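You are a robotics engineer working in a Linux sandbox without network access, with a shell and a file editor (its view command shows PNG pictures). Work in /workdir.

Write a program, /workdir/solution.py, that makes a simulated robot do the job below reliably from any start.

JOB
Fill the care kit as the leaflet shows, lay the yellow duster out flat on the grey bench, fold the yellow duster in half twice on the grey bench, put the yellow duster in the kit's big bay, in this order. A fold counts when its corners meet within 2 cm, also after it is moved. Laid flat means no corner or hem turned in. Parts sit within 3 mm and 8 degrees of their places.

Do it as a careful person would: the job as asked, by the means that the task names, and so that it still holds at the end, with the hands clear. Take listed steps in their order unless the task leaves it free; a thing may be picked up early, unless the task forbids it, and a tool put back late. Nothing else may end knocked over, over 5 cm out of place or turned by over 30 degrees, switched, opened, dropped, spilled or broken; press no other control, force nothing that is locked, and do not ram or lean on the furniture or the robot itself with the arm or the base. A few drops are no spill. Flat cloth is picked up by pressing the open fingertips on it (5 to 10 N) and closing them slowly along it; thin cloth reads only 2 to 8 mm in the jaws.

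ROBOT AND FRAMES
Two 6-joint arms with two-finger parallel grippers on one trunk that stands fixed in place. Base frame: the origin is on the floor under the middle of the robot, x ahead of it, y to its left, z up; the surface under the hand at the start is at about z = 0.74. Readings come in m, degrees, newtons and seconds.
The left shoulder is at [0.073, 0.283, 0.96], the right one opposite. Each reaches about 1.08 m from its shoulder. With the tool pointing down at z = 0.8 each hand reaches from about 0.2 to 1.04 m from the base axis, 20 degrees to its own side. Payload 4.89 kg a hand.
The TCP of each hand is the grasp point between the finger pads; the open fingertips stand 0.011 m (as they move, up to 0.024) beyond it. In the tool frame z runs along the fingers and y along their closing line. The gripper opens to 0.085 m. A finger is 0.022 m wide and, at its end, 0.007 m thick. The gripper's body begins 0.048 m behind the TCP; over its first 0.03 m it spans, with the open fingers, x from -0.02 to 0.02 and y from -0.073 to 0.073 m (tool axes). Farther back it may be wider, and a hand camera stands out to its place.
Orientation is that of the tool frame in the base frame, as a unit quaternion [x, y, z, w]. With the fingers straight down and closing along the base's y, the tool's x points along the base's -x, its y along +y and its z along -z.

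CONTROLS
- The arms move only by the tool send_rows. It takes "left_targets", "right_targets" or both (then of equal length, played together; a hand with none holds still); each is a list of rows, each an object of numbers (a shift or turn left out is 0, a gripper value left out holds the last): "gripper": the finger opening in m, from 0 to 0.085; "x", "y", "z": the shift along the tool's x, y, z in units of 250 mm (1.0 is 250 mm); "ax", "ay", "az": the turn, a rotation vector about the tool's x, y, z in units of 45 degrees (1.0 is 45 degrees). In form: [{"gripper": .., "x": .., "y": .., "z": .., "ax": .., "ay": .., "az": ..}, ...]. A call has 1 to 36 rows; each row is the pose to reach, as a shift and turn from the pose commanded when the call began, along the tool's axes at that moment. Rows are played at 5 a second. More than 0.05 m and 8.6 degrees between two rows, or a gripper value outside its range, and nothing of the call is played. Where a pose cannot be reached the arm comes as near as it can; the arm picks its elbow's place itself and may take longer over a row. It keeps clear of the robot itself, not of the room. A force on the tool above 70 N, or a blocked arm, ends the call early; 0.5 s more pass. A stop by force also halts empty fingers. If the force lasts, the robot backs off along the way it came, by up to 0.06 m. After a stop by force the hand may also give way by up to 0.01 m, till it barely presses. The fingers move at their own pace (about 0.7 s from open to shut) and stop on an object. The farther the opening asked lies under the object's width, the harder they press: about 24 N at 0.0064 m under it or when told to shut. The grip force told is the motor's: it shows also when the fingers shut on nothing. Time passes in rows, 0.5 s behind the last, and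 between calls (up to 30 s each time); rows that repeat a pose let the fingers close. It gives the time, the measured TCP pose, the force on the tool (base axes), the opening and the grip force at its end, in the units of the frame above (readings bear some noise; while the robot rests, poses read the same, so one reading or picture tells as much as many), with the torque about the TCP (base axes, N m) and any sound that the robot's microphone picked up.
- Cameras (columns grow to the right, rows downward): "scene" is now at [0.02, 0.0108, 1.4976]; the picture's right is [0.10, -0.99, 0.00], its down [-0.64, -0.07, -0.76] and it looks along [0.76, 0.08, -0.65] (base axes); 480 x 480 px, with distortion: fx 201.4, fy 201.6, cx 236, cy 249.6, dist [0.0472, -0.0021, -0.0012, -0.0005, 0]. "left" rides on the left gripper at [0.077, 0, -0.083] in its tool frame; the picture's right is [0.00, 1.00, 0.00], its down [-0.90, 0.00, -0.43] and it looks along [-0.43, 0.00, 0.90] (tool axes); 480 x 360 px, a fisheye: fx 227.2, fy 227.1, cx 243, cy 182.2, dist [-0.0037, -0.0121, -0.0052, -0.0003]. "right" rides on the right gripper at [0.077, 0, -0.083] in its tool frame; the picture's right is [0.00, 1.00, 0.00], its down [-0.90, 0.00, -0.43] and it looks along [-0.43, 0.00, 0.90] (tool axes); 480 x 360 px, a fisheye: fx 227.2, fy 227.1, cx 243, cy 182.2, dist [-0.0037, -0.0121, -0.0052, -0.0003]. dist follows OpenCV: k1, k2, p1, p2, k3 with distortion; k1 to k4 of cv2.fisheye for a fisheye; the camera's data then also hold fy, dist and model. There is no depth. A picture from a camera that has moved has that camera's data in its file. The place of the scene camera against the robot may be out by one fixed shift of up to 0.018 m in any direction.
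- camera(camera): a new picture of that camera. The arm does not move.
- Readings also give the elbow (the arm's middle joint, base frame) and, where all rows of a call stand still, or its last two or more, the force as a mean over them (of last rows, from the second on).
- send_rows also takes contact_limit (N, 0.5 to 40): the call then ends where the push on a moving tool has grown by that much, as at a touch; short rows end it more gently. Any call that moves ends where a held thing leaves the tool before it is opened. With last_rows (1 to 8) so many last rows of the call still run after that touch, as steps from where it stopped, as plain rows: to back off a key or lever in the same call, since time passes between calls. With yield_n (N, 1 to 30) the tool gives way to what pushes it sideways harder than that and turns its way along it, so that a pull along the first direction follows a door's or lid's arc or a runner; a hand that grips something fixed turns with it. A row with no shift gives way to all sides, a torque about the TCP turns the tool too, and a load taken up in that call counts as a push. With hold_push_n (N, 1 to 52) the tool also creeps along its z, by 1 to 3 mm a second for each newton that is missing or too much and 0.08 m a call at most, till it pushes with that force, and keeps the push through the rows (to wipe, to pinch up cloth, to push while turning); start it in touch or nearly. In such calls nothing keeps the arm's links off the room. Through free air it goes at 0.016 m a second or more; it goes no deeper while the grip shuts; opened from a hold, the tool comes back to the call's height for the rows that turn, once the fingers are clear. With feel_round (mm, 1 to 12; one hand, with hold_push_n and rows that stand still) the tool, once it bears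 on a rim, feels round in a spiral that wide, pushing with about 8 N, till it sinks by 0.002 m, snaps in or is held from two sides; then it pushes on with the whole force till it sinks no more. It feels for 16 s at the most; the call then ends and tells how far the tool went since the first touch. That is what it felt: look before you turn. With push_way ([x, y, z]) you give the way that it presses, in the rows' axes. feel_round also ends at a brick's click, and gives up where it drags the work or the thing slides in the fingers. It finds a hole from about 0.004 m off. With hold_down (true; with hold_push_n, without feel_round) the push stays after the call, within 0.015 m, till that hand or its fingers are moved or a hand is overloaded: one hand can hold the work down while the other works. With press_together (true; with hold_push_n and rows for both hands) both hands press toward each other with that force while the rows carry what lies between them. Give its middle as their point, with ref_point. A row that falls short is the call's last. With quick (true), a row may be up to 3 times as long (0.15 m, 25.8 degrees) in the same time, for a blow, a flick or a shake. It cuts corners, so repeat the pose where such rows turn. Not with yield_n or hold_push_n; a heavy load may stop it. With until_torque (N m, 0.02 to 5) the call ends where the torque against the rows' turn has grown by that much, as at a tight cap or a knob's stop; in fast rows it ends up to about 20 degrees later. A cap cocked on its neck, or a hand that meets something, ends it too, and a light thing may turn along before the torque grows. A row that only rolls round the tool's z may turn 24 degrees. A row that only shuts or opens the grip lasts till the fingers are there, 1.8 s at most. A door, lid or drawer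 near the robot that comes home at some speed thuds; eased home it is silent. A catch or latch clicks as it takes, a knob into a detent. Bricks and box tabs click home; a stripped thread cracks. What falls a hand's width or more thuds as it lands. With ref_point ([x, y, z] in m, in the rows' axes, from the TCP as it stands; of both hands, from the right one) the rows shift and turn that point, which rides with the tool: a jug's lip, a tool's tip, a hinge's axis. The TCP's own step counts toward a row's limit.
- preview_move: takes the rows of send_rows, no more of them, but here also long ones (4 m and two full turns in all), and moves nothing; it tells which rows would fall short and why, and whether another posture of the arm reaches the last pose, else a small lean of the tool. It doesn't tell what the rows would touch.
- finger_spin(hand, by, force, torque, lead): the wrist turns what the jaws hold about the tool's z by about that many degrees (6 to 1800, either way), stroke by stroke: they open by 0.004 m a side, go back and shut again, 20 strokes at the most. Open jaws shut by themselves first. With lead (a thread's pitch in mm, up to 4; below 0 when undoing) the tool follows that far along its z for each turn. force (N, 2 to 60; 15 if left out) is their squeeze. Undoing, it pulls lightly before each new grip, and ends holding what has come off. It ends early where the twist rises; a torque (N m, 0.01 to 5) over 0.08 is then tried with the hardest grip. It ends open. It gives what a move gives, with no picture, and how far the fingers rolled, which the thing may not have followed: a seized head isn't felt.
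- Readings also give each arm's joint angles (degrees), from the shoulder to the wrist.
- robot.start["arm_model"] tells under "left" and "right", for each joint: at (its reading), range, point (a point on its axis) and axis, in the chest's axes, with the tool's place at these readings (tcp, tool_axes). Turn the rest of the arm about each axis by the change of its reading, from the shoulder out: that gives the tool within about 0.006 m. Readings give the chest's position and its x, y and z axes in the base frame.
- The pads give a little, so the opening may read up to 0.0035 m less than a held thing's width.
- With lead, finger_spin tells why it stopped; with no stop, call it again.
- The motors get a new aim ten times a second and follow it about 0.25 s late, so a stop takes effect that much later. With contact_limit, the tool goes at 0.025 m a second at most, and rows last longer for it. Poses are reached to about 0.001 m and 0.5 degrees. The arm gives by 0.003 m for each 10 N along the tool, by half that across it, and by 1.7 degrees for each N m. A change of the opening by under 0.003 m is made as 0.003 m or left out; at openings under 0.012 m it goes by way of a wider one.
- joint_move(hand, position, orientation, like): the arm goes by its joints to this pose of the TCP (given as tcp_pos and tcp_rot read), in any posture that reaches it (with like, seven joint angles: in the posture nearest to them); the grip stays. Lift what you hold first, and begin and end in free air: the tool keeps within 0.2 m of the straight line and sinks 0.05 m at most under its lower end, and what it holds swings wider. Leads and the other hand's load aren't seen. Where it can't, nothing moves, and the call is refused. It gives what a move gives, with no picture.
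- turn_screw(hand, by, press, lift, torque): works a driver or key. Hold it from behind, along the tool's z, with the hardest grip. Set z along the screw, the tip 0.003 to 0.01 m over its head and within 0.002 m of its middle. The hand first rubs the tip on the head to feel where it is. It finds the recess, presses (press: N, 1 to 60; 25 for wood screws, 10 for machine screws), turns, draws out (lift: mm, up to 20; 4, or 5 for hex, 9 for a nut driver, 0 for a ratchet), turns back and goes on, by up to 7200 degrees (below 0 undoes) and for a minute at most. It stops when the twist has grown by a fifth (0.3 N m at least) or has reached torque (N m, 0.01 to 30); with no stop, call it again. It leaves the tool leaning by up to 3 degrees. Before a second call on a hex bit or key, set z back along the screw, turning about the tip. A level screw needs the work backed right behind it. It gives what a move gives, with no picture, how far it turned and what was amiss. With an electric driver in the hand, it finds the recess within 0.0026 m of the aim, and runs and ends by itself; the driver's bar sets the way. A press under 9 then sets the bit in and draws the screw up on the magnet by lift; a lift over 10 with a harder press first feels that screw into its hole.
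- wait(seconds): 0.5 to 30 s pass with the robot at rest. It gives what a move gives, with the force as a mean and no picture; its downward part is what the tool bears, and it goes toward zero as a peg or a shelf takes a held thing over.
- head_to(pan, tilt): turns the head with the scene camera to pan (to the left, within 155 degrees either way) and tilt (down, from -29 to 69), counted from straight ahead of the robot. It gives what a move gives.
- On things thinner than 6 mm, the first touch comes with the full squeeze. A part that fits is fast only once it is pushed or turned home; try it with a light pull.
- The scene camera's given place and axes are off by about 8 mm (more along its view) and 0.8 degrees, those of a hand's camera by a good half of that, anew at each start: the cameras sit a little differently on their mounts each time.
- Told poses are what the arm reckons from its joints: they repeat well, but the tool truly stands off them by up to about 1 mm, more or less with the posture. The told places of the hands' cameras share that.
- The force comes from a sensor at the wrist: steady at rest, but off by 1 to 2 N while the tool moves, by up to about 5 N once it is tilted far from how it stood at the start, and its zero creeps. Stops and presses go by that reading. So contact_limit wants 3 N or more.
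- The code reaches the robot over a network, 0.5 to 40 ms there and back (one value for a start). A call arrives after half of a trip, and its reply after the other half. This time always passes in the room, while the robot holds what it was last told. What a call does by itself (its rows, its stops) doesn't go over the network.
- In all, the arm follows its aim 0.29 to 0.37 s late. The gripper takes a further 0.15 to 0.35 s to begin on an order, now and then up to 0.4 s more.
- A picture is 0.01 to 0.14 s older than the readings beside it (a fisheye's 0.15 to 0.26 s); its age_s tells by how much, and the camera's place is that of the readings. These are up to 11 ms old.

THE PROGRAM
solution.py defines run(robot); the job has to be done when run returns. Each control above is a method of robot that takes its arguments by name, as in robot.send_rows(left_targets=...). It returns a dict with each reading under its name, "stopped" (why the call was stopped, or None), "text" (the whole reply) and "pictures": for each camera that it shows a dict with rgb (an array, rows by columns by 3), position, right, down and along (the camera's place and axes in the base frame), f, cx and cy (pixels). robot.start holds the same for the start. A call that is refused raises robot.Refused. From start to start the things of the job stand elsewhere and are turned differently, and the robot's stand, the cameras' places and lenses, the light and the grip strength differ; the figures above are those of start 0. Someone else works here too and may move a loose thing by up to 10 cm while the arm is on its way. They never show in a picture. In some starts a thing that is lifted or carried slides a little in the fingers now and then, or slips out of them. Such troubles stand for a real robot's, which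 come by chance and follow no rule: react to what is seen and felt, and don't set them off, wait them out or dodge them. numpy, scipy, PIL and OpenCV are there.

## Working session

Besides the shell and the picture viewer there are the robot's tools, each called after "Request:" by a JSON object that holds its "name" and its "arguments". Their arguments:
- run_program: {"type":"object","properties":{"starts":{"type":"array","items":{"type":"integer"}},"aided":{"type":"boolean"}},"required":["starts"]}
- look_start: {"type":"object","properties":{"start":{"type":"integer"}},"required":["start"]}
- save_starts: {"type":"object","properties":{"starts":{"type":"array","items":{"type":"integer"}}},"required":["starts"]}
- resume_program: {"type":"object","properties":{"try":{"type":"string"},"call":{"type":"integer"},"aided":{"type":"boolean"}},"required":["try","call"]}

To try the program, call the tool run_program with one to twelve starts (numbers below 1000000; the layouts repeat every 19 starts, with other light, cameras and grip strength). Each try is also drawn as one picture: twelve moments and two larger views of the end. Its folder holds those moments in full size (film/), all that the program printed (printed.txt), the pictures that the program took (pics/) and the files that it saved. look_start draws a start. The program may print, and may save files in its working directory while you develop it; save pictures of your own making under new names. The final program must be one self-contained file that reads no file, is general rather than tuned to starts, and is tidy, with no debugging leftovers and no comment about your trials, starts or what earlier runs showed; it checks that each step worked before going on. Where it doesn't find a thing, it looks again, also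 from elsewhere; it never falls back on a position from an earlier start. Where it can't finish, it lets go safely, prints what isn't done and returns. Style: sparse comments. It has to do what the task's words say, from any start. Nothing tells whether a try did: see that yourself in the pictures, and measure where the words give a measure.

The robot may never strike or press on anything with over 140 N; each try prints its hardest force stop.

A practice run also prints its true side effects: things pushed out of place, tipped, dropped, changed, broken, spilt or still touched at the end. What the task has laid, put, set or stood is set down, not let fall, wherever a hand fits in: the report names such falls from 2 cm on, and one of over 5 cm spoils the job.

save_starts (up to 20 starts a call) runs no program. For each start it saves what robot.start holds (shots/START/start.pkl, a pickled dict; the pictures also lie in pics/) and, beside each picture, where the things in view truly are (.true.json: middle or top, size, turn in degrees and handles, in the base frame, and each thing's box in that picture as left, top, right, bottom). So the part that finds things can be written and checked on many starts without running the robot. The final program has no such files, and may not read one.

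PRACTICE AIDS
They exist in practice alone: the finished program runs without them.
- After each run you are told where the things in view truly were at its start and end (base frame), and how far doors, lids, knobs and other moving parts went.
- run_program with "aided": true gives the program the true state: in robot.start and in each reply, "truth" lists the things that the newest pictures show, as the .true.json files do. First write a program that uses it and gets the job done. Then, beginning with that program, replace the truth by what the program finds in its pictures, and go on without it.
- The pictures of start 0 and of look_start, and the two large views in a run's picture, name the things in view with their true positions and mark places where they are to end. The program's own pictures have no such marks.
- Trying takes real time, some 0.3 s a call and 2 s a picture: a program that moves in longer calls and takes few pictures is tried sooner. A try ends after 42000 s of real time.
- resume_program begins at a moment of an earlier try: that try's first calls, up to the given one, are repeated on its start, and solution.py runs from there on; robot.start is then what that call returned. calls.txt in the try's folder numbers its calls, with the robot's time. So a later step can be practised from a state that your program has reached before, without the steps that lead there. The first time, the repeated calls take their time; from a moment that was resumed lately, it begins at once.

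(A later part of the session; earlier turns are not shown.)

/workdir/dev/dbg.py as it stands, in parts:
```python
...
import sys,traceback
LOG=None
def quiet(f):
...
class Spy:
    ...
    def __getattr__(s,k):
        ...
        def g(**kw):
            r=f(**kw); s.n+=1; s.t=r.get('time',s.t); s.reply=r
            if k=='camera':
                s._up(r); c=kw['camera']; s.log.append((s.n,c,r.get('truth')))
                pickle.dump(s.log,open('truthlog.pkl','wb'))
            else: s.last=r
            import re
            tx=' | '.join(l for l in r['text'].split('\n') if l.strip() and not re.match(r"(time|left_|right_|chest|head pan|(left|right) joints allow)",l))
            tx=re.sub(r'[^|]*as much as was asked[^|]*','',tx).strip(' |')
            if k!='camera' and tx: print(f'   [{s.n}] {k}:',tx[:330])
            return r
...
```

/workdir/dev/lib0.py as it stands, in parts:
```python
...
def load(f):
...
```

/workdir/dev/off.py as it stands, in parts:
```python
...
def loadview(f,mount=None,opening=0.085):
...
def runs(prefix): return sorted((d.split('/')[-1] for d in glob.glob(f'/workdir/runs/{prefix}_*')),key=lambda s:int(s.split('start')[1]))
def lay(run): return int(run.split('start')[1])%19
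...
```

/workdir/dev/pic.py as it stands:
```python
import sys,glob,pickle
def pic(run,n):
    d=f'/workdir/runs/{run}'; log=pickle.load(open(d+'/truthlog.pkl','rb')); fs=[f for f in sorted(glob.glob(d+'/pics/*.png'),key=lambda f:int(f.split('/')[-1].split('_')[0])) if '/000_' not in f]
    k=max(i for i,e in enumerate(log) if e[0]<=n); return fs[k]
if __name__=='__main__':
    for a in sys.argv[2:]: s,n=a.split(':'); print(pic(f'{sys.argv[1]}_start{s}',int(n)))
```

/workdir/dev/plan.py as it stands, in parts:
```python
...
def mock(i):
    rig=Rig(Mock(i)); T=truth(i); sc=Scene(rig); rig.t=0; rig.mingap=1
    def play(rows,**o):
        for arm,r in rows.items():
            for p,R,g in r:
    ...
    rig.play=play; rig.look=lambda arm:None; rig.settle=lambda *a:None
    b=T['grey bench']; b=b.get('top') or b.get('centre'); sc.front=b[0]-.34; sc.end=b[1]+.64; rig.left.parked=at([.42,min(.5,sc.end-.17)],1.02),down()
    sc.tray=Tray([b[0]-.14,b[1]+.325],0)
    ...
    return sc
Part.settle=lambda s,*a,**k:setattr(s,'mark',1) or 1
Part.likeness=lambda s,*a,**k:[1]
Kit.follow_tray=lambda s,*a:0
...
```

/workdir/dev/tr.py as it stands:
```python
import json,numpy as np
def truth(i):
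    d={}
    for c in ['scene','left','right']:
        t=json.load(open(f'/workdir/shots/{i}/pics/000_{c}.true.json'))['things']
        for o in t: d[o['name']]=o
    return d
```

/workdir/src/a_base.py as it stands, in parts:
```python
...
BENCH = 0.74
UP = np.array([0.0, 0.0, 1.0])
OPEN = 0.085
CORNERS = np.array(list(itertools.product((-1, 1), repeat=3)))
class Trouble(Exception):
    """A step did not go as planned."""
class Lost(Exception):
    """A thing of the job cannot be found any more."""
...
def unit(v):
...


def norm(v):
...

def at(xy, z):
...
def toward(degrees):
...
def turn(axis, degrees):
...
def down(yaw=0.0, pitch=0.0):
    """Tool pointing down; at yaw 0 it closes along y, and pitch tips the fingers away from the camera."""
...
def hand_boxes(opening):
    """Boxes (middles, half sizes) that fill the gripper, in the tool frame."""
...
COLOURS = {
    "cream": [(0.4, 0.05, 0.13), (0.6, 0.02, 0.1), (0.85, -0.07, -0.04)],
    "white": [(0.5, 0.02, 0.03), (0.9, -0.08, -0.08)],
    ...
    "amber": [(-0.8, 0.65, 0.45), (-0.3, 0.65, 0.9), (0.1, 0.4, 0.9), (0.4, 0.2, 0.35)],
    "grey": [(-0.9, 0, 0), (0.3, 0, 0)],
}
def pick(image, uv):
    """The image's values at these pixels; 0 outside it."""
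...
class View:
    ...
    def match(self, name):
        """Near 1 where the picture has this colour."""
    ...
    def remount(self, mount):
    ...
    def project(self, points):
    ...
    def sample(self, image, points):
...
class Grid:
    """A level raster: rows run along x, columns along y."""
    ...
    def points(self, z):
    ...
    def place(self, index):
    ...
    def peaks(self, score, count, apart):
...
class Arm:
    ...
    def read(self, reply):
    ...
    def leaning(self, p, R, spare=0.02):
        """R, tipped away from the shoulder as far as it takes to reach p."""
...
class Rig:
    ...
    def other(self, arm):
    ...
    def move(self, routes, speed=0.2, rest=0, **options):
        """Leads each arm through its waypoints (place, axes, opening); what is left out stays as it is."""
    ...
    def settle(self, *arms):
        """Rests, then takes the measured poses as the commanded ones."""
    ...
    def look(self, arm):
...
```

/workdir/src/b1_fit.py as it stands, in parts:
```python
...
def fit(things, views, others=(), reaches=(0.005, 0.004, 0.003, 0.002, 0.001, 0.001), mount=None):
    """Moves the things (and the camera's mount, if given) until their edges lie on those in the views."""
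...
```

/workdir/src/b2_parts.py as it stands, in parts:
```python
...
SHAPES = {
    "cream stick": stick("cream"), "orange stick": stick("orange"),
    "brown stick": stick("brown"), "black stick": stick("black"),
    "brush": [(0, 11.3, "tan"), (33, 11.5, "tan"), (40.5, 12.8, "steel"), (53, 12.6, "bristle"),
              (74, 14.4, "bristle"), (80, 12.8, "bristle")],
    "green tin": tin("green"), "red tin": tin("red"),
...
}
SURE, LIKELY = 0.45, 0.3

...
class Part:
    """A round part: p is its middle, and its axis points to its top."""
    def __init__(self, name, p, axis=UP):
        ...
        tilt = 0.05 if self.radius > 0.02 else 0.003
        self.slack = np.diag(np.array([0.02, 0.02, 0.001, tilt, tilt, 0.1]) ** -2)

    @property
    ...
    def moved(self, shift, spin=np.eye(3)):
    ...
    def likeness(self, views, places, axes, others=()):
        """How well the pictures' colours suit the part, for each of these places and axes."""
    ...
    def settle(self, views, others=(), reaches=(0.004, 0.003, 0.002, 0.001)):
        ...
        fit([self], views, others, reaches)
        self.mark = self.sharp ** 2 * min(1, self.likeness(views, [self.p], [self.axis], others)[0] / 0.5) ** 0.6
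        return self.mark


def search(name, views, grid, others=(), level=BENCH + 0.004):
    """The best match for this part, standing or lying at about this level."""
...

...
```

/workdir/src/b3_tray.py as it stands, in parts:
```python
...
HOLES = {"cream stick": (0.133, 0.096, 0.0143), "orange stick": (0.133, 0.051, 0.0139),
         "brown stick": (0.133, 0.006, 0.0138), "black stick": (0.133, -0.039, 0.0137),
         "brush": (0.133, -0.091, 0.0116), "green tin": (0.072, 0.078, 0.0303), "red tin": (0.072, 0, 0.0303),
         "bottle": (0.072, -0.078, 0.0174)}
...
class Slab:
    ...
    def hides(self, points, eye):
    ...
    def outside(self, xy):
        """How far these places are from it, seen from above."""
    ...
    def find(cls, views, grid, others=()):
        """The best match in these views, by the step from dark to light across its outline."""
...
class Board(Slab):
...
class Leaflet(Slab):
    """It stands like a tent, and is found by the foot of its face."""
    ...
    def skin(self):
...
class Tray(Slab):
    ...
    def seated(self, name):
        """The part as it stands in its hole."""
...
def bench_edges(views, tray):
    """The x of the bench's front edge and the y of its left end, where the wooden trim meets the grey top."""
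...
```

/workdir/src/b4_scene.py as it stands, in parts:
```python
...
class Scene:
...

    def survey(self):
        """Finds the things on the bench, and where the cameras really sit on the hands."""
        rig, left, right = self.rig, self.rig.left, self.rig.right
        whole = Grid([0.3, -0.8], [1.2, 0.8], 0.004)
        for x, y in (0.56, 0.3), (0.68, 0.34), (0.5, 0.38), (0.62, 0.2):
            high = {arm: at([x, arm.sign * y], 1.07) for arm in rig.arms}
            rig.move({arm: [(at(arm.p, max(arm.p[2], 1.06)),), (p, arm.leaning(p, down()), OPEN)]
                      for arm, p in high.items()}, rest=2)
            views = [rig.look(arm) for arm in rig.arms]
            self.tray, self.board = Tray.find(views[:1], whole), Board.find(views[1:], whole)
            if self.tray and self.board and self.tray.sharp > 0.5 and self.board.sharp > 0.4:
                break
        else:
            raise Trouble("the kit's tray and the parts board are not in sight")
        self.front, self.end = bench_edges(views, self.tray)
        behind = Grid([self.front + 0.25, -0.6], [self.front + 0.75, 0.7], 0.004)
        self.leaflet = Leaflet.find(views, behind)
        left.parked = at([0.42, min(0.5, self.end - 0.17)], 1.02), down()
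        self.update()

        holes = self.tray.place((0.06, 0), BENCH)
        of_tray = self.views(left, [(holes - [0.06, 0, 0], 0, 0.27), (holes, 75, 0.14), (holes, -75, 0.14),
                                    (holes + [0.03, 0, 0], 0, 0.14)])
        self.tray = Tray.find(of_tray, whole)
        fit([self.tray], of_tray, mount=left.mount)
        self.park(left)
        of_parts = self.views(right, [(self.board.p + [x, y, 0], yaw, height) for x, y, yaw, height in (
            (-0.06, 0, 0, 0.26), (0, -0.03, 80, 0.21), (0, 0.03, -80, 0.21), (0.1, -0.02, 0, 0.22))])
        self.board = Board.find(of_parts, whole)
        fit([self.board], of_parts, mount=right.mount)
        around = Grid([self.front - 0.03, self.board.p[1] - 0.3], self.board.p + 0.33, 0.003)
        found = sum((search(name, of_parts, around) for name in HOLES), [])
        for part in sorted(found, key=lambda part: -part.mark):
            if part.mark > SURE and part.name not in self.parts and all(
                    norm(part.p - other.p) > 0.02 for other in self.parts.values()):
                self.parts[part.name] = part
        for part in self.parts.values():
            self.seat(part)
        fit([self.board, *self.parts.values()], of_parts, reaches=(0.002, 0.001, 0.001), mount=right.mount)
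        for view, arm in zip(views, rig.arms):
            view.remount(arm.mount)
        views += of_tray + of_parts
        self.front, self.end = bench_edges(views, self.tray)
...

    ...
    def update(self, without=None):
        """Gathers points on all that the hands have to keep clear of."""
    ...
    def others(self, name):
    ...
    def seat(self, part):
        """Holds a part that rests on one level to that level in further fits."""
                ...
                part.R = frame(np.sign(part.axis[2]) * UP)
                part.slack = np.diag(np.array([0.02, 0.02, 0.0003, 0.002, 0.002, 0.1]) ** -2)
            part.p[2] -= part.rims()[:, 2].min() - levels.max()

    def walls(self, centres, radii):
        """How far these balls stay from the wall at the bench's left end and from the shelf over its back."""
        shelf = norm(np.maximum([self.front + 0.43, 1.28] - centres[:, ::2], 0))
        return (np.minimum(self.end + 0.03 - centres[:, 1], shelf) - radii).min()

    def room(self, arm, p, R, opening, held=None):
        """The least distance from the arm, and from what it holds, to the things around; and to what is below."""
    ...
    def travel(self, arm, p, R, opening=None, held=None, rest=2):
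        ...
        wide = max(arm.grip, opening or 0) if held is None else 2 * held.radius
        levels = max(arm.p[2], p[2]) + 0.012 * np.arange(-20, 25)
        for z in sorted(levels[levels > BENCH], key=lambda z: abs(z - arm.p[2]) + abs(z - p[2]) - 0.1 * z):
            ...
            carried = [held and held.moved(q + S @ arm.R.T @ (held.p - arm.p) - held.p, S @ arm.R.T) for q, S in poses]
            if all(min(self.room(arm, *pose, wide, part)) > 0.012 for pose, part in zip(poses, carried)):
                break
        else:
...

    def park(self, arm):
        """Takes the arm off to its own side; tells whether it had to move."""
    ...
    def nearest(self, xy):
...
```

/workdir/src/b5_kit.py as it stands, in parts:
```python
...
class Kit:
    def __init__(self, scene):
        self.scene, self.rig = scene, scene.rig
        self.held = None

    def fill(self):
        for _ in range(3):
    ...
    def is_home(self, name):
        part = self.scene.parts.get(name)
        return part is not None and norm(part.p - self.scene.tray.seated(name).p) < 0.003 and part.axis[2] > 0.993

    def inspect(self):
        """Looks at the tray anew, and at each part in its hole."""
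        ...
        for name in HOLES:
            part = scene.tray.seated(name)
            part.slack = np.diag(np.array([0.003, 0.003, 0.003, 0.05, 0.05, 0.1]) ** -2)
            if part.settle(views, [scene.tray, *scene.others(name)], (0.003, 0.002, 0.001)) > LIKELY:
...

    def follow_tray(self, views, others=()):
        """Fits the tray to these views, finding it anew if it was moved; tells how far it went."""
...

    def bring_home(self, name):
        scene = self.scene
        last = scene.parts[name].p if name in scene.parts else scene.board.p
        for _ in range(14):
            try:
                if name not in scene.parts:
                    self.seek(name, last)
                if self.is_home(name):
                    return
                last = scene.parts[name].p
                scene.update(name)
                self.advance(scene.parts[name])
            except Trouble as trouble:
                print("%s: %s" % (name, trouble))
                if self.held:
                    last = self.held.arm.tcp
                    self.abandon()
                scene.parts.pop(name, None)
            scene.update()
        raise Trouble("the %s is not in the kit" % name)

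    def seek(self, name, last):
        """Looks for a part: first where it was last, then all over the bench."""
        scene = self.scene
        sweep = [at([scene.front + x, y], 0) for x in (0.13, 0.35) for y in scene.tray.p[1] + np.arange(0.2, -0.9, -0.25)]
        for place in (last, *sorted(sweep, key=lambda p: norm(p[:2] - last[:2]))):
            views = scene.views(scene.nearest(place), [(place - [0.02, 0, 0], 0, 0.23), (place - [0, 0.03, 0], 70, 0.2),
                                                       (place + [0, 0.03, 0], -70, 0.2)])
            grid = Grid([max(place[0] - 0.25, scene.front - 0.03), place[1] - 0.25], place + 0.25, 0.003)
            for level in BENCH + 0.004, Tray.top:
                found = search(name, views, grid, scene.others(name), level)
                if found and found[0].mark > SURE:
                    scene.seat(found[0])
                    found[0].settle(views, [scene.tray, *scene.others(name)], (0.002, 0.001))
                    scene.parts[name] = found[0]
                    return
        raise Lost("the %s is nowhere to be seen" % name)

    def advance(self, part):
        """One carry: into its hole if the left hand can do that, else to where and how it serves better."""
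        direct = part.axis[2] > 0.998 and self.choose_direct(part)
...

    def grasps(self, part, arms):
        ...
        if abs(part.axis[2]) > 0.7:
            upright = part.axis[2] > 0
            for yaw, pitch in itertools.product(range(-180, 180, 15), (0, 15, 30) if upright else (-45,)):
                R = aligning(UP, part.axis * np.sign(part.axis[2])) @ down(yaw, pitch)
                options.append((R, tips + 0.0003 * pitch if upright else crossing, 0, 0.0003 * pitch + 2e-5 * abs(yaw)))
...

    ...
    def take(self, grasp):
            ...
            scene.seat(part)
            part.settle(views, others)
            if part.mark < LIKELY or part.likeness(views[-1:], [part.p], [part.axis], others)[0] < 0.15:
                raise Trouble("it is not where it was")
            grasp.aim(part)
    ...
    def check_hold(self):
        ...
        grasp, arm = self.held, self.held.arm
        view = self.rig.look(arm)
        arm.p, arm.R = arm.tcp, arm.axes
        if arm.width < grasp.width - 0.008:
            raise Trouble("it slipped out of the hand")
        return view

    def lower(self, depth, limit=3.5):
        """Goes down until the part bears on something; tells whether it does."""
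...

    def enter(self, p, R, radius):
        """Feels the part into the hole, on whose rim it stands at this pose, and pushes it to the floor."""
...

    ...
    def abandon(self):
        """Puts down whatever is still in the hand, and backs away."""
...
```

```bash
cd /workdir && python3 - <<'E'
s=open('src/b4_scene.py').read()
old=s[s.index("    def survey(self):"):s.index("        around = Grid(")]
new='''    def survey(self):
        """Finds the things on the bench, and where the cameras really sit on the hands."""
        for x, y in (0.56, 0.3), (0.68, 0.34), (0.5, 0.36), (0.62, 0.2):
            high = {arm: at([x, arm.sign * y], 1.07) for arm in self.rig.arms}
            self.rig.move({arm: [(at(arm.p, max(arm.p[2], 1.06)),), (p, arm.leaning(p, down()), OPEN)]
                           for arm, p in high.items()}, rest=2)
            try:
                return self.find_things(*map(self.rig.look, self.rig.arms))
            except Trouble as trouble:
                print("survey:", trouble)
        raise Lost("the things on the bench could not be made out")

    def calibrate(self, arm, slab, views):
        fit([slab], views, reaches=np.geomspace(0.01, 0.001, 10), mount=arm.mount)
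        if slab.sharp < 0.7:
            arm.mount[:] = 0
            raise Trouble("the %s camera's views do not agree" % arm.side)

    def find_things(self, left_view, right_view):
        left, right = self.rig.arms
        views = [left_view, right_view]
        self.tray = Tray.find([left_view], Grid([0.3, -0.2], [1.2, 0.8], 0.004))
        if self.tray is None or self.tray.sharp < 0.45:
            raise Trouble("the tray is not in sight")
        beside = Grid([0.3, -0.8], [1.2, self.tray.p[1] - 0.3], 0.004)
        self.board = Board.find([right_view], beside)
        if self.board is None or self.board.sharp < 0.3:
            raise Trouble("the parts board is not in sight")
        self.front, self.end = bench_edges(views, self.tray)
        behind = Grid([self.front + 0.25, -0.6], [self.front + 0.75, 0.7], 0.004)
        self.leaflet = Leaflet.find(views, behind)
        left.parked = at([0.42, min(0.5, self.end - 0.2)], 1.02), down()
        self.update()

        holes = self.tray.place((0.06, 0), BENCH)
        of_tray = self.views(left, [(holes - [0.06, 0, 0], 0, 0.27), (holes, 75, 0.14), (holes, -75, 0.14),
                                    (holes + [0.03, 0, 0], 0, 0.14)])
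        self.calibrate(left, self.tray, [left_view, *of_tray])
        self.park(left)
        of_parts = self.views(right, [(self.board.p + [x, y, 0], yaw, height) for x, y, yaw, height in (
            (-0.06, 0, 0, 0.26), (0, -0.03, 80, 0.21), (0, 0.03, -80, 0.21), (0.1, -0.02, 0, 0.22))])
        self.calibrate(right, self.board, [right_view, *of_parts])
'''
s=s.replace(old,new)
s=s.replace("""        for view, arm in zip(views, rig.arms):
            view.remount(arm.mount)
""","")
s=s.replace('''        """How far these balls stay from the wall at the bench's left end and from the shelf over its back."""
        shelf = norm(np.maximum([self.front + 0.43, 1.28] - centres[:, ::2], 0))
        return (np.minimum(self.end + 0.03 - centres[:, 1], shelf) - radii).min()''','''        """How far these balls stay from the wall at the bench's left end, its lamp, and the shelf over the back."""
        shelf = norm(np.maximum([self.front + 0.43, 1.28] - centres[:, ::2], 0))
        lamp = norm(np.maximum((centres - [self.front + 0.16, self.end - 0.04, 1.06]) * [1, -1, 1], 0))
        return (np.min([self.end + 0.03 - centres[:, 1], shelf, lamp], 0) - radii).min()''')
open('src/b4_scene.py','w').write(s)
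s=open('dev/plan.py').read()
s=s.replace("sc.end-.17","sc.end-.2"); open('dev/plan.py','w').write(s)
E
cd dev; cat > ds.py <<'E'
from off import *
import re
def dataset(prefix,want=lambda r:True):
    """yields run, call, View, {name: Part}, tray"""
    for r in runs(prefix):
        if not want(r): continue
        d='/workdir/runs/'+r; log=pickle.load(open(d+'/truthlog.pkl','rb')); fs=[f for f in sorted(glob.glob(d+'/pics/*.png'),key=lambda f:int(f.split('/')[-1].split('_')[0])) if '/000_' not in f]
        l=[l for l in open(d+'/log.txt') if ' front ' in l][0]; m=[np.array(eval(x))/1000 for x in re.findall(r'\[[-\d., ]+\]',l)[-2:]]
        T=truth(lay(r))
        for e,f in zip(log,fs):
            T.update({t['name']:t for t in e[2] or []}); now={t['name'] for t in e[2] or []}
            parts={n:Part(n,T[k]['centre']) for n,k in zip(SHAPES,N) if k in now and T[k]['tilt']<3}
            t=T['care kit tray']
            yield r,e[0],(lambda f=f,e=e:loadview(f,m[e[1]=='right'],e[3] if len(e)>3 else .085)),parts,Tray(t['centre'],t['yaw']+90)
E
cat > t.py <<'E'
from ds import *
S={};M=[]
for r,n,lv,parts,tray in dataset('029',lambda r:r[-2:] not in('25','36')):
    if n>330 or (r[-2:] in ('32','37','19','35') and n>60): continue
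    v=lv(); tcp=v.hand[0]
    if any(norm(p.p-tcp)<.05 for p in parts.values()): continue
    for p in parts.values():
        if norm(p.p-v.p)>.3: continue
        oth=[tray]+[o for o in parts.values() if o is not p]
        p.slack=np.diag(np.array([.001,.001,.0005,.003,.003,.1])**-2)
        p.settle([v],oth,(.002,.001)); 
        if p.seen<25: continue
        M.append((p.name,r,n,p.sharp,p.likeness([v],[p.p],[p.axis],oth)[0],p.p[2]<.8 and tray.outside(p.p)==0))
        pts,nor,col=p.skin(.004); ok=((unit(v.p-pts)*nor).sum(1)>.45)&(v.sample(v.clear,pts)>.99)
        for o in oth+[p]: ok&=~o.hides(pts+.001*nor,v.p)
        for c in set(col): S.setdefault((p.name,c),[]).append(v.sample(v.tint,pts[ok&(col==c)]))
pickle.dump((S,M),open('col.pkl','wb'))
for n in SHAPES:
  for h in (0,1):
    a=np.array([m[3:5] for m in M if m[0]==n and m[5]==h])
    if len(a): print(n,h,len(a),'sharp',np.percentile(a[:,0],[0,5,25,50]).round(2),'like',np.percentile(a[:,1],[0,5,25,50]).round(2))
E
time python3 t.py
```

```text
cream stick 0 31 sharp [0.06 0.18 0.76 0.88] like [0.27 0.37 0.53 0.65]
cream stick 1 65 sharp [0.6  0.61 0.68 0.74] like [0.05 0.09 0.23 0.47]
orange stick 0 58 sharp [0.07 0.55 0.86 0.89] like [0.18 0.25 0.46 0.63]
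orange stick 1 64 sharp [0.53 0.64 0.72 0.79] like [0.02 0.11 0.25 0.52]
brown stick 0 69 sharp [0.55 0.84 0.86 0.89] like [0.11 0.18 0.39 0.57]
brown stick 1 53 sharp [0.68 0.72 0.77 0.81] like [0.04 0.17 0.34 0.41]
black stick 0 92 sharp [0.05 0.55 0.86 0.89] like [0.08 0.19 0.25 0.32]
black stick 1 56 sharp [0.5  0.67 0.76 0.82] like [0.   0.01 0.06 0.18]
brush 0 46 sharp [0.72 0.77 0.81 0.85] like [0.5  0.56 0.67 0.7 ]
brush 1 46 sharp [0.64 0.67 0.73 0.8 ] like [0.13 0.18 0.32 0.4 ]
green tin 0 56 sharp [0.64 0.66 0.8  0.84] like [0.22 0.27 0.53 0.73]
green tin 1 44 sharp [0.57 0.58 0.71 0.79] like [0.09 0.18 0.31 0.48]
red tin 0 52 sharp [0.56 0.66 0.79 0.83] like [0.05 0.07 0.38 0.53]
red tin 1 33 sharp [0.69 0.72 0.8  0.83] like [0.02 0.26 0.36 0.52]
bottle 0 54 sharp [0.52 0.73 0.83 0.86] like [0.29 0.35 0.47 0.56]
bottle 1 29 sharp [0.52 0.71 0.81 0.83] like [0.33 0.34 0.43 0.65]
real	0m47.454s
user	0m43.199s
sys	0m0.684s
```

```bash
cd /workdir/dev; cat > t.py <<'E'
from ds import *
F={};G={}
rng=np.random.default_rng(0)
for r,n,lv,parts,tray in dataset('029',lambda r:r[-2:] in('20','21','26','29','31','34')):
    if n>330: continue
    v=lv(); tcp=v.hand[0]; b=truth(lay(r))['grey bench']['top']
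    g=Grid([b[0]-.32,b[1]-.62],[b[0]+.3,b[1]+.62],.01); P=g.points(BENCH).reshape(-1,3)
    ok=(tray.outside(P)>.03)&(v.sample(v.clear,P)>.99)&(norm(P-v.p)<.5)&~((P[:,0]>b[0]+.02)&(abs(P[:,1]-b[1])<.33))
    c=v.sample(v.tint,P[ok]); c=c[abs(c[:,2]-np.median(c[:,2]))<.1]; G.setdefault(r,[]).append(np.median(c,0))
    if any(norm(p.p-tcp)<.05 for p in parts.values()) or n%2: continue
    for name in HOLES:
        p=tray.seated(name)
        if norm(p.p-v.p)>.3 or any(norm(o.p-p.p)<.03 for o in parts.values()): continue
        p.slack=np.diag(np.array([0.003, 0.003, 0.003, 0.05, 0.05, 0.1])**-2)
        p.settle([v],[tray,*parts.values()],(.003,.002,.001))
        if p.seen>25: F.setdefault(name,[]).append(p.sharp)
for n,a in F.items(): print(n,len(a),np.percentile(a,[50,90,100]).round(2))
for r,a in G.items(): print(r,np.nanpercentile(np.array(a),[0,10,50,90,100],axis=0).T.round(2).tolist())
E
time python3 t.py 2>&1 | sed -E 's/([0-9]\.[0-9]{2})[0-9]+/\1/g'
```

```text
brush 25 [0.24 0.42 0.43]
green tin 12 [0.75 0.83 0.85]
red tin 18 [0.74 0.82 0.88]
bottle 35 [0.32 0.48 0.52]
orange stick 3 [0.24 0.25 0.25]
brown stick 3 [0.21 0.22 0.23]
black stick 3 [0.22 0.29 0.3 ]
029_start20 [[-1.03, -0.01, 0.11, 0.17, 0.26], [-0.02, -0.01, -0.0, 0.01, 0.02], [-0.02, -0.02, -0.01, 0.01, 0.03]]
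029_start21 [[-0.12, -0.01, 0.09, 0.15, 0.22], [-0.01, -0.01, -0.01, 0.0, 0.01], [-0.02, -0.02, -0.0, 0.0, 0.02]]
029_start26 [[-0.05, 0.06, 0.12, 0.17, 0.28], [-0.03, -0.01, -0.0, 0.0, 0.01], [-0.05, -0.02, -0.01, 0.0, 0.01]]
029_start29 [[-0.93, -0.0, 0.13, 0.18, 0.22], [-0.02, -0.01, -0.0, 0.01, 0.04], [-0.02, -0.01, -0.0, 0.01, 0.04]]
029_start31 [[-0.07, 0.01, 0.11, 0.18, 0.4], [-0.03, -0.01, -0.0, 0.01, 0.02], [-0.02, -0.01, -0.0, 0.01, 0.03]]
029_start34 [[-0.07, 0.02, 0.1, 0.19, 0.29], [-0.01, -0.01, -0.0, 0.01, 0.02], [-0.02, -0.01, -0.0, 0.01, 0.01]]
real	0m15.966s
user	0m15.932s
sys	0m0.214s
```

```bash
cd /workdir/dev; cat > t.py <<'E'
from off import *
S,M=pickle.load(open('col.pkl','rb')); C={}
for (n,c),v in S.items(): C.setdefault(c if n!='bottle' or c!='cream' else 'label',[]).append(np.vstack(v))
for c,v in C.items():
    a=np.vstack(v); a=a[np.argsort(a[:,0])]; a=a[len(a)//50:-len(a)//100]
    print('%-8s'%c,' | '.join('%.2f %.2f~%.2f %.2f~%.2f'%(np.median(x[:,0]),*np.percentile(x[:,1],[12,88]),*np.percentile(x[:,2],[12,88])) for x in [a[:len(a)//15],*np.array_split(a[len(a)//15:-len(a)//15],3),a[-len(a)//15:]]))
E
python3 t.py
```

```text
cream    0.28 -0.00~0.18 0.07~0.36 | 0.55 -0.03~0.11 0.02~0.26 | 0.78 -0.09~0.05 -0.06~0.13 | 0.95 -0.11~0.03 -0.08~0.11 | 1.11 -0.10~0.00 -0.10~0.07
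orange   -0.62 0.60~0.80 0.66~1.14 | -0.23 0.40~0.68 0.97~1.30 | 0.14 0.27~0.44 0.76~1.28 | 0.47 0.01~0.30 0.25~1.01 | 0.70 -0.01~0.20 0.25~0.66
black    -1.30 0.04~0.22 -0.01~0.17 | -1.02 0.04~0.16 -0.01~0.11 | -0.74 0.07~0.22 -0.00~0.10 | -0.25 0.06~0.21 0.02~0.10 | 0.19 -0.04~0.10 -0.03~0.05
bristle  -0.93 0.07~0.19 0.05~0.14 | -0.50 0.13~0.24 0.08~0.19 | -0.12 0.12~0.19 0.11~0.19 | 0.12 0.08~0.14 0.09~0.15 | 0.31 0.04~0.10 0.05~0.13
steel    -0.38 -0.00~0.11 0.03~0.21 | -0.14 -0.00~0.21 0.03~0.28 | 0.07 0.01~0.20 0.04~0.33 | 0.41 0.10~0.17 0.15~0.29 | 0.70 0.03~0.14 0.07~0.19
tan      -0.59 0.32~0.49 0.25~0.43 | -0.22 0.25~0.44 0.34~0.51 | -0.01 0.20~0.31 0.32~0.49 | 0.17 0.19~0.28 0.34~0.48 | 0.56 0.15~0.23 0.26~0.39
olive    -0.72 -0.01~0.39 0.05~0.44 | -0.46 0.02~0.21 0.15~0.51 | -0.27 -0.06~0.08 0.14~0.26 | -0.13 -0.05~0.06 0.12~0.34 | 0.33 0.01~0.36 0.29~0.43
green    -0.54 -0.98~-0.51 0.43~0.60 | -0.10 -1.01~-0.68 0.36~0.55 | 0.13 -0.81~-0.48 0.24~0.40 | 0.46 -0.55~-0.21 0.07~0.27 | 0.79 -0.31~-0.03 -0.05~0.11
brown    -1.13 0.31~0.50 0.24~0.55 | -0.79 0.45~0.66 0.33~0.51 | -0.47 0.50~0.67 0.36~0.57 | -0.12 0.31~0.56 0.36~0.61 | 0.30 0.21~0.31 0.18~0.43
red      -0.56 1.22~1.41 0.14~0.27 | -0.20 0.90~1.30 0.14~0.27 | 0.14 0.47~0.86 0.06~0.19 | 0.53 -0.04~0.49 -0.06~0.06 | 0.75 -0.11~0.17 -0.13~-0.02
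label    -0.05 0.05~0.17 0.16~0.22 | 0.29 0.02~0.13 0.08~0.18 | 0.58 -0.03~0.08 0.03~0.13 | 0.76 -0.09~0.03 -0.07~0.09 | 1.01 -0.10~-0.07 -0.11~-0.02
amber    -0.71 0.52~0.79 0.36~0.87 | -0.39 0.51~0.71 0.54~1.13 | -0.13 0.40~0.54 0.57~1.26 | 0.18 0.20~0.42 0.29~1.07 | 0.58 0.02~0.20 0.08~0.46
white    0.41 0.00~0.13 0.01~0.13 | 0.64 -0.09~0.01 -0.10~0.03 | 0.75 -0.10~-0.02 -0.12~-0.01 | 0.85 -0.11~-0.03 -0.11~-0.04 | 1.00 -0.14~-0.06 -0.09~-0.05
```

```bash
cd /workdir/runs; for s in 20 21 26 29 31 34; do echo == $s; python3 - $s <<'E'
import sys,re
out=''
for l in open(f'029_start{sys.argv[1]}/log.txt'):
    l=re.sub(r'^\s*\[[^\]]*\]\s*','',l.rstrip())
    if l.startswith('TAKE'):
        if 'hold' in out: print(out[:215])
        m=re.match(r'TAKE (\w+) ?\w* (l|r)\w+ .*(lean \d+)',l); out=' '.join(m.groups())
    elif l.startswith('hold'): out+=' hold '+re.search(r'err (.*) w',l+' w').group(1).split(' w')[0].replace(' ','') if 'err' in l else ' hold?'
    elif l.startswith('tray went'): out+=' t'+l.split()[2]
    elif l.startswith('lower'): out+=' '+l.split()[1][0]+l.split()[3]
    elif 'first touch' in l: out+=' feel'+str([round(x*1000,1) for x in eval(re.search(r'\[.*?\]',l).group())]).replace(' ','')
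    elif l.startswith('SET'): out+=' SET'
    elif l.startswith('home'): out+=' H'
    elif re.match(r'[a-z ]+: ',l) and 'send_rows' not in l: out+=' !'+l.split(': ')[1][:22]
if 'hold' in out: print(out[:215])
E
done
```

```text
== 20
cream l lean 0 hold [-0.6,0.1,0.4]tilt0/1 t1.1 F14.3 T6.0 !it is not seen in its 
orange l lean 0 hold [0.1,-0.8,-0.0]tilt0/1 t0.7 F14.6 T6.1 H
brown l lean 0 hold [-0.1,0.0,0.2]tilt0/1 t0.5 F14.2 T5.9 H
black l lean 0 hold [-0.4,-0.3,-0.5]tilt0/0 t0.3 F14.4 T5.8 H
brush l lean 15 hold [0.6,0.5,-0.1]tilt0/1 t0.4 F14.3 T6.2 H
green l lean 15 hold [-0.1,-0.5,-0.1]tilt2/2 t1.8 F14.0 T5.6 H
red l lean 1 hold [-1.0,0.0,-0.5]tilt2/2 t1.2 F14.8 T5.7 H
bottle r lean 0 SET hold [-0.5,-0.2,2.7]tilt90/90 T2.9
bottle l lean 42 SET hold [-0.7,-0.0,1.0]tilt0/0 T1.1
bottle l lean 0 hold [-0.4,-0.5,-0.1]tilt0/0 t0.5 F14.1 T6.0 H t0.9
== 21
cream l lean 15 hold [-0.4,-1.4,0.0]tilt0/0 t1.0 T20.8 feel[-0.2,0.7,-2.3] T3.7 H
orange l lean 0 hold [-0.5,-0.8,-0.1]tilt0/0 t1.4 F14.1 T5.8 H
brown l lean 0 hold [-0.1,0.2,-0.5]tilt0/0 t0.4 T20.2 feel[-0.1,0.5,-1.0] T4.5 H
black l lean 0 hold [-0.6,-0.3,-0.5]tilt0/0 t1.8 F13.9 T6.0 H
brush l lean 30 hold [1.6,1.7,-0.3]tilt0/0 t0.1 T21.9 feel[0.1,-2.0,-8.8] F1.0 !it is not seen in its  !f(robot)
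== 26
cream l lean 15 hold [-0.0,0.5,-0.4]tilt0/0 t0.7 T21.4 feel[-0.4,-0.2,-15.3] T6.1 H
orange l lean 0 hold [0.3,-0.7,-0.0]tilt0/0 t0.6 F13.9 T5.8 H
brown l lean 0 hold [0.7,0.5,-0.5]tilt0/1 t0.0 F13.9 T6.1 H
black l lean 0 hold [-0.3,0.7,-0.4]tilt0/0 t0.1 T21.3 feel[-0.3,-0.3,-15.2] T6.2 H
brush l lean 15 hold [1.0,-0.5,-0.1]tilt0/1 t0.4 F13.5 T5.7 H
green l lean 13 SET hold [-1.5,1.0,0.9]tilt2/13 T4.0
green l lean 0 hold [0.0,1.0,1.6]tilt0/3 t0.8 T21.1 feel[-4.5,0.4,-3.8] T4.8 !it is not seen in its 
== 29
cream l lean 0 hold [-0.0,-0.2,-0.4]tilt0/0 t0.3 F13.9 T6.0 H
orange l lean 0 hold [-0.2,0.4,-0.3]tilt0/1 t0.5 F14.2 T5.7 !it is not seen in its 
brown l lean 0 hold [0.5,0.4,-0.2]tilt0/0 t0.3 T21.0 feel[0.0,0.4,-0.3] T5.6 H
black l lean 0 hold [0.6,0.5,-0.2]tilt0/1 t0.9 T20.7 feel[0.2,0.2,-0.1] T5.7 H
black l lean 0 hold [0.2,2.0,-2.2]tilt0/1 t0.7 T20.1 feel[0.8,2.8,-15.9] T4.1 H
brush r lean 0 SET hold [-0.8,2.1,2.5]tilt90/88 T1.0
== 31
cream l lean 15 hold [-0.5,-0.3,0.4]tilt0/1 t0.5 T21.3 feel[-0.3,0.1,-15.2] T6.0 H
orange l lean 0 hold [-0.3,0.1,-0.5]tilt1/0 t0.6 F13.9 T5.7 !it is not seen in its 
brown l lean 15 hold [0.0,0.2,-0.5]tilt0/0 t0.3 T20.5 feel[-0.4,0.3,-1.3] T4.6 H
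black l lean 15 hold [0.1,0.6,-0.1]tilt0/0 t1.3 F14.3 T5.4 H
brush l lean 30 hold [1.0,1.7,0.3]tilt0/0 t0.3 F14.3 T5.5 H
green r lean 10 SET hold [-0.0,-1.0,0.4]tilt9/9 T0.0
green l lean 0 hold [0.3,0.2,1.6]tilt0/4 t0.2 T21.6 feel[0.0,0.0,-13.8] T7.0 H
red l lean 0 hold [-0.8,-0.6,0.3]tilt0/0 t0.2 F14.2 T5.7 H
bottle l lean 52 SET hold [-0.3,0.0,3.6]tilt0/0 T3.2
bottle l lean 0 hold [-0.3,-0.5,0.8]tilt0/0 t0.4 F13.7 T6.4 H t0.1
== 34
cream l lean 0 hold [-0.8,0.2,2.3]tilt0/0 t0.5 F14.2 T7.8 H
orange l lean 0 hold [0.1,-0.4,0.3]tilt0/0 t0.6 F14.1 T6.0 H
brown l lean 0 hold [0.2,-0.3,0.4]tilt0/0 t0.4 F14.3 T6.0 H
black l lean 0 hold [-0.3,0.1,0.4]tilt0/1 t0.3 F13.4 T5.9 H
brush l lean 0 hold [0.5,0.1,-0.1]tilt0/0 t0.4 F13.5 T6.0 H
green l lean 15 hold [-0.3,-0.5,4.6]tilt0/1 t1.0 F13.9 T10.4 H
red l lean 2 hold [0.3,0.9,1.1]tilt2/4 t0.3 T21.0 feel[0.3,-0.2,-13.8] T6.4 H
bottle r lean 0 SET hold [0.5,0.4,2.0]tilt90/90 T2.3
bottle l lean 42 SET hold [-0.8,-0.0,0.8]tilt1/1 T0.2
bottle l lean 0 hold [-0.3,0.4,0.3]tilt0/0 t0.5 F14.2 T6.1 H t0.4
green l lean 30 hold [1.2,-0.7,-0.4]tilt1/1 t0.3 F13.5 T5.5 H t0.3
green l lean 8 SET hold [-1.2,-0.1,-0.0]tilt7/8 T6.6 !stops so far
green l lean 0 hold [-0.7,-0.0,-0.3]tilt0/0 t0.2 F13.7 T5.6 !stops so far H t0.3 !f(robot)
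```

```bash
cd /workdir/dev; sed -n 208,217p ../runs/029_start29/calls.txt | tr '\n' ';'; grep -A3 "left the tool; the comm" ../runs/029_start{26,34}/log.txt | grep "found\|SEEK\|TAKE" | cut -c20-130; cat > t.py <<'E'
from off import *
from pic import pic
for n in 210,212,213:
    f=pic('029_start29',n); v=loadview(f); p,R,_=v.hand; print(f[-14:],p,R[:,2],R[:,0])
mi,si=hand_boxes(.053)
v=loadview(pic('029_start29',209)); 
for n in (209,):
  p,R,_=loadview(pic('029_start29',214)).hand
  for d in (0,.07):
    P=p+d*R[:,2]+(mi[:,None]+si[:,None]*CORNERS)@R.T; print(d,P[...,2].min(1))
E
python3 t.py
```

```text
208 439.0 s send_rows;209 440.7 s send_rows;210 446.4 s send_rows;211 451.3 s send_rows;212 451.3 s camera;213 452.4 s send_rows;214 454.0 s send_rows;215 455.0 s wait;216 456.0 s wait;217 456.9 s send_rows;/log.txt-[125 237s 314r] SEEK green tin [ 0.5839 -0.1911  0.8745]
/log.txt-[139 267s 344r]   found [ 0.58   -0.2181  0.7649] 0.72 err [0.0, -0.1, -0.1] tilt 89/88
/log.txt-[156 306s 388r] SEEK green tin [ 0.5905 -0.0471  0.857 ]
/log.txt-[56 123s 158r] SEEK orange stick [ 0.5771 -0.0396  0.9031]
/log.txt-[176 353s 426r] SEEK red tin [ 0.4787 -0.1246  0.8808]
/237_right.png [0.6739 0.1651 0.7805] [-0.0031 -0.0119 -0.9999] [-0.0014 -0.9999  0.0119]
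s/248_left.png [0.6756 0.2248 0.8213] [ 0.0112 -0.6716 -0.7408] [ 0.0088 -0.7408  0.6716]
s/248_left.png [0.6756 0.2248 0.8213] [ 0.0112 -0.6716 -0.7408] [ 0.0088 -0.7408  0.6716]
0 [0.7986 0.7987 0.8119 0.812  0.8221 0.8223 0.8536 0.8538 0.8516 0.865  0.8932]
0.07 [0.7467 0.7468 0.76   0.7602 0.7702 0.7704 0.8018 0.8019 0.7997 0.8132 0.8414]
```

```bash
cd /workdir && python3 - <<'E'
s=open('src/a_base.py').read()
old=s[s.index('    "cream": [('):s.index('    "grey": [(')]
new='''    "cream": [(0.25, 0.08, 0.2), (0.55, 0.04, 0.13), (0.8, -0.03, 0.03), (1.15, -0.06, -0.02)],
    "white": [(0.4, 0.05, 0.06), (0.7, -0.06, -0.06), (1.1, -0.1, -0.07)],
    "orange": [(-0.9, 0.66, 0.75), (-0.2, 0.5, 1.15), (0.15, 0.33, 1.02), (0.5, 0.12, 0.62), (0.7, 0.07, 0.5)],
    "brown": [(-1.3, 0.34, 0.28), (-0.6, 0.58, 0.44), (0.15, 0.34, 0.38)],
    "black": [(-1.7, 0.07, 0.03), (-0.8, 0.12, 0.05), (-0.35, 0.12, 0.05)],
    "tan": [(-0.7, 0.35, 0.33), (-0.1, 0.27, 0.4), (0.3, 0.18, 0.33), (0.6, 0.07, 0.21)],
    "steel": [(-0.5, 0.04, 0.08), (0.35, 0.04, 0.09)],
    "bristle": [(-1.4, 0.1, 0.07), (-0.5, 0.17, 0.13), (0.15, 0.12, 0.13)],
    "green": [(-0.9, -0.6, 0.42), (-0.1, -0.86, 0.42), (0.3, -0.5, 0.23), (0.7, -0.2, 0.06)],
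    "olive": [(-0.9, 0.06, 0.2), (0.05, 0.03, 0.19)],
    "red": [(-0.9, 1, 0.17), (-0.3, 1.25, 0.2), (0.15, 0.68, 0.11), (0.55, 0.27, 0)],
    "amber": [(-0.8, 0.66, 0.5), (-0.3, 0.6, 0.9), (0.1, 0.38, 0.85), (0.45, 0.17, 0.33)],
'''
s=s.replace(old,new); open('src/a_base.py','w').write(s)

s=open('src/b2_parts.py').read()
s=s.replace("SURE, LIKELY = 0.45, 0.3","SURE = 0.45")
s=s.replace('''        self.slack = np.diag(np.array([0.02, 0.02, 0.001, tilt, tilt, 0.1]) ** -2)
''','''        self.allow(0.02, 0.001, tilt)

    def allow(self, aside, up, tilt):
        """Sets how far a fit may move the part."""
        self.slack = np.diag(np.array([aside, aside, up, tilt, tilt, tilt]) ** -2)
''')
s=s.replace('''        self.mark = self.sharp ** 2 * min(1, self.likeness(views, [self.p], [self.axis], others)[0] / 0.5) ** 0.6
        return self.mark
''','''        self.like = self.likeness(views, [self.p], [self.axis], others)[0]
        self.mark = self.sharp ** 2 * min(1, self.like / 0.5) ** 0.6
        return self.mark

    def shows(self, views, others):
        """Fits the part to the views; tells whether it is there."""
        self.settle(views, others, (0.003, 0.002, 0.001))
        return self.sharp > 0.48 and self.like > (0.2 if self.radius > 0.02 else 0.08)
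''')
old=s[s.index("def search(name"):]
new='''def search(name, views, grid, others=(), level=BENCH + 0.004, aslant=False):
    """The matches for this part, standing or lying at about this level, or aslant; the best first."""
    model = Part(name, [0, 0, 0])
    height, radius = model.height, model.radius
    telling = [np.max([view.match(c) for c in set(model.colours) - {"steel", "white"}], 0) for view in views]

    def spots(*heights):
        total = count = 0
        for (view, image), z in itertools.product(zip(views, telling), heights):
            uv = view.project(grid.points(level + z))
            clear = pick(view.clear, uv) * (norm(grid.points(level) - view.p) < 0.6)
            inner, outer = (cv2.GaussianBlur(pick(image, uv), (0, 0), s * radius / grid.cell) for s in (0.45, 1.5))
            total, count = total + (inner - outer) * clear, count + clear
        return grid.peaks(total / (count + 0.7 * len(heights)), 4, 0.03)

    def tilted(places, z, tilts):
        axes = [turn(toward(way), tilt) @ UP for way in range(0, 360, 15) for tilt in tilts]
        return [(at(xy, z) + shift * height * axis, axis) for xy in places for axis in axes
                for shift in (-0.3, -0.15, 0, 0.15, 0.3)]

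    if aslant:
        groups = [tilted(spots(z), level + z, (20, 45, 70, 90, 110, 135)) for z in (0.02, 0.04)]
    else:
        groups = [tilted(spots(radius), level + radius, (90,)),
                  [(at(xy + shift, level + height / 2), sign * UP) for xy in spots(*np.array([0.3, 0.6, 0.9]) * height)
                   for shift in 0.003 * np.array([(0, 0), (1, 0), (0, 1), (-1, 0), (0, -1)])
                   for sign in ((1, -1) if radius > 0.02 else (1,))]]
    found = []
    for poses in filter(None, groups):
        marks, tried = model.likeness(views, *zip(*poses)), []
        for k in np.argsort(-marks):
            p, axis = poses[k]
            if marks[k] < max(0.2, 0.6 * marks.max()) or len(tried) == 4:
                break
            if all(norm(p - q) > 0.018 or axis @ a < 0.5 for q, a in tried):
                tried.append(poses[k])
                found.append(Part(name, p, axis))
                if aslant:
                    found[-1].allow(0.02, 0.02, 0.3)
                found[-1].settle(views, others, np.geomspace(0.006, 0.001, 8 if aslant else 5))
    found = [part for part in found if all(norm(part.p - other.p) > 0.014 for other in others)]
    return sorted(found, key=lambda part: -part.mark)
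'''
s=s.replace(old,new); open('src/b2_parts.py','w').write(s)

s=open('src/b4_scene.py').read()
s=s.replace("part.slack = np.diag(np.array([0.02, 0.02, 0.0003, 0.002, 0.002, 0.1]) ** -2)","part.allow(0.02, 0.0003, 0.002)")
s=s.replace("""            if all(min(self.room(arm, *pose, wide, part)) > 0.012 for pose, part in zip(poses, carried)):
""","""            rooms = (self.room(arm, *pose, wide, part) for pose, part in zip(poses, carried))
            if all(around > 0.012 and below > (0.075 if far else 0.012) for around, below in rooms):
""").replace("""        levels = max(arm.p[2], p[2])""","""        far = norm((p - arm.p)[:2]) > 0.1
        levels = max(arm.p[2], p[2])""")
open('src/b4_scene.py','w').write(s)

s=open('src/b5_kit.py').read()
s=s.replace('''        return part is not None and norm(part.p - self.scene.tray.seated(name).p) < 0.003 and part.axis[2] > 0.993
''','''        if part is None:
            return False
        off = part.p - self.scene.tray.seated(name).p
        return norm(off[:2]) < 0.003 and -0.007 < off[2] < 0.003 and part.axis[2] > 0.993
''')
old=s[s.index("        for name in HOLES:\n            part = scene.tray.seated(name)"):s.index("    def follow_tray(self")]
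new='''        for name in HOLES:
            if name not in scene.parts or scene.tray.outside(scene.parts[name].p) == 0:
                self.check_hole(name, views)
        return all(map(self.is_home, HOLES))

    def check_hole(self, name, views):
        scene = self.scene
        part = scene.tray.seated(name)
        part.allow(0.002, 0.003, 0.04)
        scene.parts.pop(name, None)
        if part.shows(views, [scene.tray, *scene.others(name)]):
            scene.parts[name] = part

'''
s=s.replace(old,new)
old=s[s.index("    def bring_home(self"):s.index("    def advance(self")]
new='''    def bring_home(self, name):
        scene = self.scene
        self.last = scene.board.p
        for _ in range(14):
            try:
                if name not in scene.parts:
                    self.seek(name, self.last)
                if self.is_home(name):
                    return
                self.last = scene.parts[name].p
                scene.update(name)
                self.advance(scene.parts[name])
            except Trouble as trouble:
                print("%s: %s" % (name, trouble))
                if self.held:
                    self.abandon()
                scene.parts.pop(name, None)
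            scene.update()
        raise Trouble("the %s is not in the kit" % name)

    def seek(self, name, last):
        """Looks for a part: first where it was last, then all over the bench."""
        scene = self.scene
        if scene.tray.outside(last) < 0.03:
            self.inspect()
        sweep = [at([scene.front + x, y], 0) for x in (0.13, 0.35) for y in scene.end - np.arange(0.15, 1.2, 0.25)]
        for place in (last, *sorted(sweep, key=lambda p: norm(p[:2] - last[:2]))):
            if name in scene.parts:
                break
            views = scene.views(scene.nearest(place), [(place - [0.02, 0, 0], 0, 0.23), (place - [0, 0.03, 0], 70, 0.2),
                                                       (place + [0, 0.03, 0], -70, 0.2)])
            grid = Grid([max(place[0] - 0.25, scene.front - 0.03), place[1] - 0.25], place + 0.25, 0.003)
            for level, aslant in (BENCH + 0.004, False), (Tray.top, False), (BENCH + 0.004, True):
                found = search(name, views, grid, scene.others(name), level, aslant)
                if found and found[0].mark > SURE:
                    scene.seat(found[0])
                    found[0].settle(views, [scene.tray, *scene.others(name)], (0.002, 0.001))
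                    scene.parts[name] = found[0]
                    break
        if name not in scene.parts:
            raise Lost("the %s is nowhere to be seen" % name)

'''
s=s.replace(old,new)
s=s.replace("        self.held = None\n\n    def fill","        self.held = self.last = None\n\n    def fill")
s=s.replace('''            part.settle(views, others)
            if part.mark < LIKELY or part.likeness(views[-1:], [part.p], [part.axis], others)[0] < 0.15:
''','''            if not part.shows(views, others) or not part.moved(0).shows(views[-1:], others):
''')
old=s[s.index("        part = scene.tray.seated(name)\n        part.slack"):s.index("    def enter(self")]
new='''        view = self.rig.look(arm)
        self.follow_tray([view])
        self.check_hole(name, [view])
        if not self.is_home(name):
            self.inspect()

'''
s=s.replace(old,new)
s=s.replace("        self.held = None\n        self.scene.seat(part)","        self.held, self.last = None, part.p\n        self.scene.seat(part)")
s=s.replace('''            upright = part.axis[2] > 0
            for yaw, pitch in itertools.product(range(-180, 180, 15), (0, 15, 30) if upright else (-45,)):''','''            upright = part.axis[2] > 0
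            pitches = (-45,) if not upright else (0, 15) if part.name == "brush" else (0, 15, 30)
            for yaw, pitch in itertools.product(range(-180, 180, 15), pitches):''')
open('src/b5_kit.py','w').write(s)
s=open('dev/dbg.py').read()
s=s.replace("s.log.append((s.n,c,r.get('truth')))","s.log.append((s.n,c,r.get('truth'),getattr(s,'last',s.start)[c+'_gripper_width']))")
s=s.replace("            if k!='camera' and tx: print(","            if r.get('stopped') and not tx and VERB: tx='stop '+r['stopped'][:60]+str([r[a+'_tcp_pos'] for a in('left','right') if a+'_targets' in kw])\n            if k!='camera' and tx: print(").replace("LOG=None","VERB=True")
open('dev/dbg.py','w').write(s)
E
grep -n "LIKELY" src/*.py; cd dev; sed -i 's/^Part.likeness=/Part.shows=lambda s,*a:True\nPart.likeness=/' plan.py;  python3 plan.py 16 | tail -1; cat > t.py <<'E'
from ds import *
F={};M={}
for r,n,lv,parts,tray in dataset('029',lambda r:r[-2:] not in('25','36','32','37')):
    if n>330 or (r[-2:] in ('19','35') and n>60): continue
    v=lv(); tcp=v.hand[0]
    if any(norm(p.p-tcp)<.05 for p in parts.values()): continue
    for name in HOLES:
        p=tray.seated(name); here=name in parts and norm(parts[name].p-p.p)<.003
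        if norm(p.p-v.p)>.3 or (not here and any(norm(o.p-p.p)<.03 for o in parts.values())): continue
        p.allow(.002,.003,.04); p.shows([v],[tray,*[o for o in parts.values() if o.name!=name]])
        if p.seen>25: (M if here else F).setdefault(name,[]).append((p.sharp,p.like,*(p.p-tray.seated(name).p)*1000))
for n in HOLES: print(n,'true',np.percentile(M[n],[0,10,50],axis=0)[:,:2].T.round(2).tolist(),'z',np.percentile(np.array(M[n])[:,4],[0,50,100]).round(1),'false',np.percentile(F.get(n,[[0,0]]),[50,90,100],axis=0)[:,:2].T.round(2).tolist())
E
python3 t.py
```

```text
  sim 272 cpu 4 mingap 0.095
cream stick true [[0.58, 0.64, 0.75], [0.22, 0.34, 0.58]] z [-0.1  1.   2.3] false [[0.2, 0.28, 0.31], [0.17, 0.61, 0.67]]
orange stick true [[0.54, 0.7, 0.79], [0.03, 0.24, 0.61]] z [-1.1  0.3  2.3] false [[0.25, 0.3, 0.36], [0.1, 0.23, 0.27]]
brown stick true [[0.73, 0.75, 0.83], [0.07, 0.31, 0.45]] z [-1.9 -0.3  0.7] false [[0.23, 0.3, 0.39], [0.11, 0.17, 0.21]]
black stick true [[0.54, 0.71, 0.82], [0.03, 0.08, 0.44]] z [-2.1 -0.4  0.4] false [[0.24, 0.31, 0.42], [0.0, 0.0, 0.01]]
brush true [[0.67, 0.7, 0.82], [0.2, 0.3, 0.54]] z [-1.8 -0.1  1.4] false [[0.22, 0.4, 0.49], [0.14, 0.25, 0.47]]
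green tin true [[0.67, 0.74, 0.82], [0.14, 0.26, 0.58]] z [-5.4 -1.9  3. ] false [[0.72, 0.83, 0.85], [0.01, 0.04, 0.21]]
red tin true [[0.77, 0.8, 0.85], [0.02, 0.32, 0.59]] z [-3.2 -0.1  2.5] false [[0.78, 0.83, 0.84], [0.03, 0.06, 0.3]]
bottle true [[0.73, 0.79, 0.84], [0.36, 0.44, 0.63]] z [-1.6 -0.3  1.8] false [[0.3, 0.46, 0.54], [0.15, 0.28, 0.37]]
```

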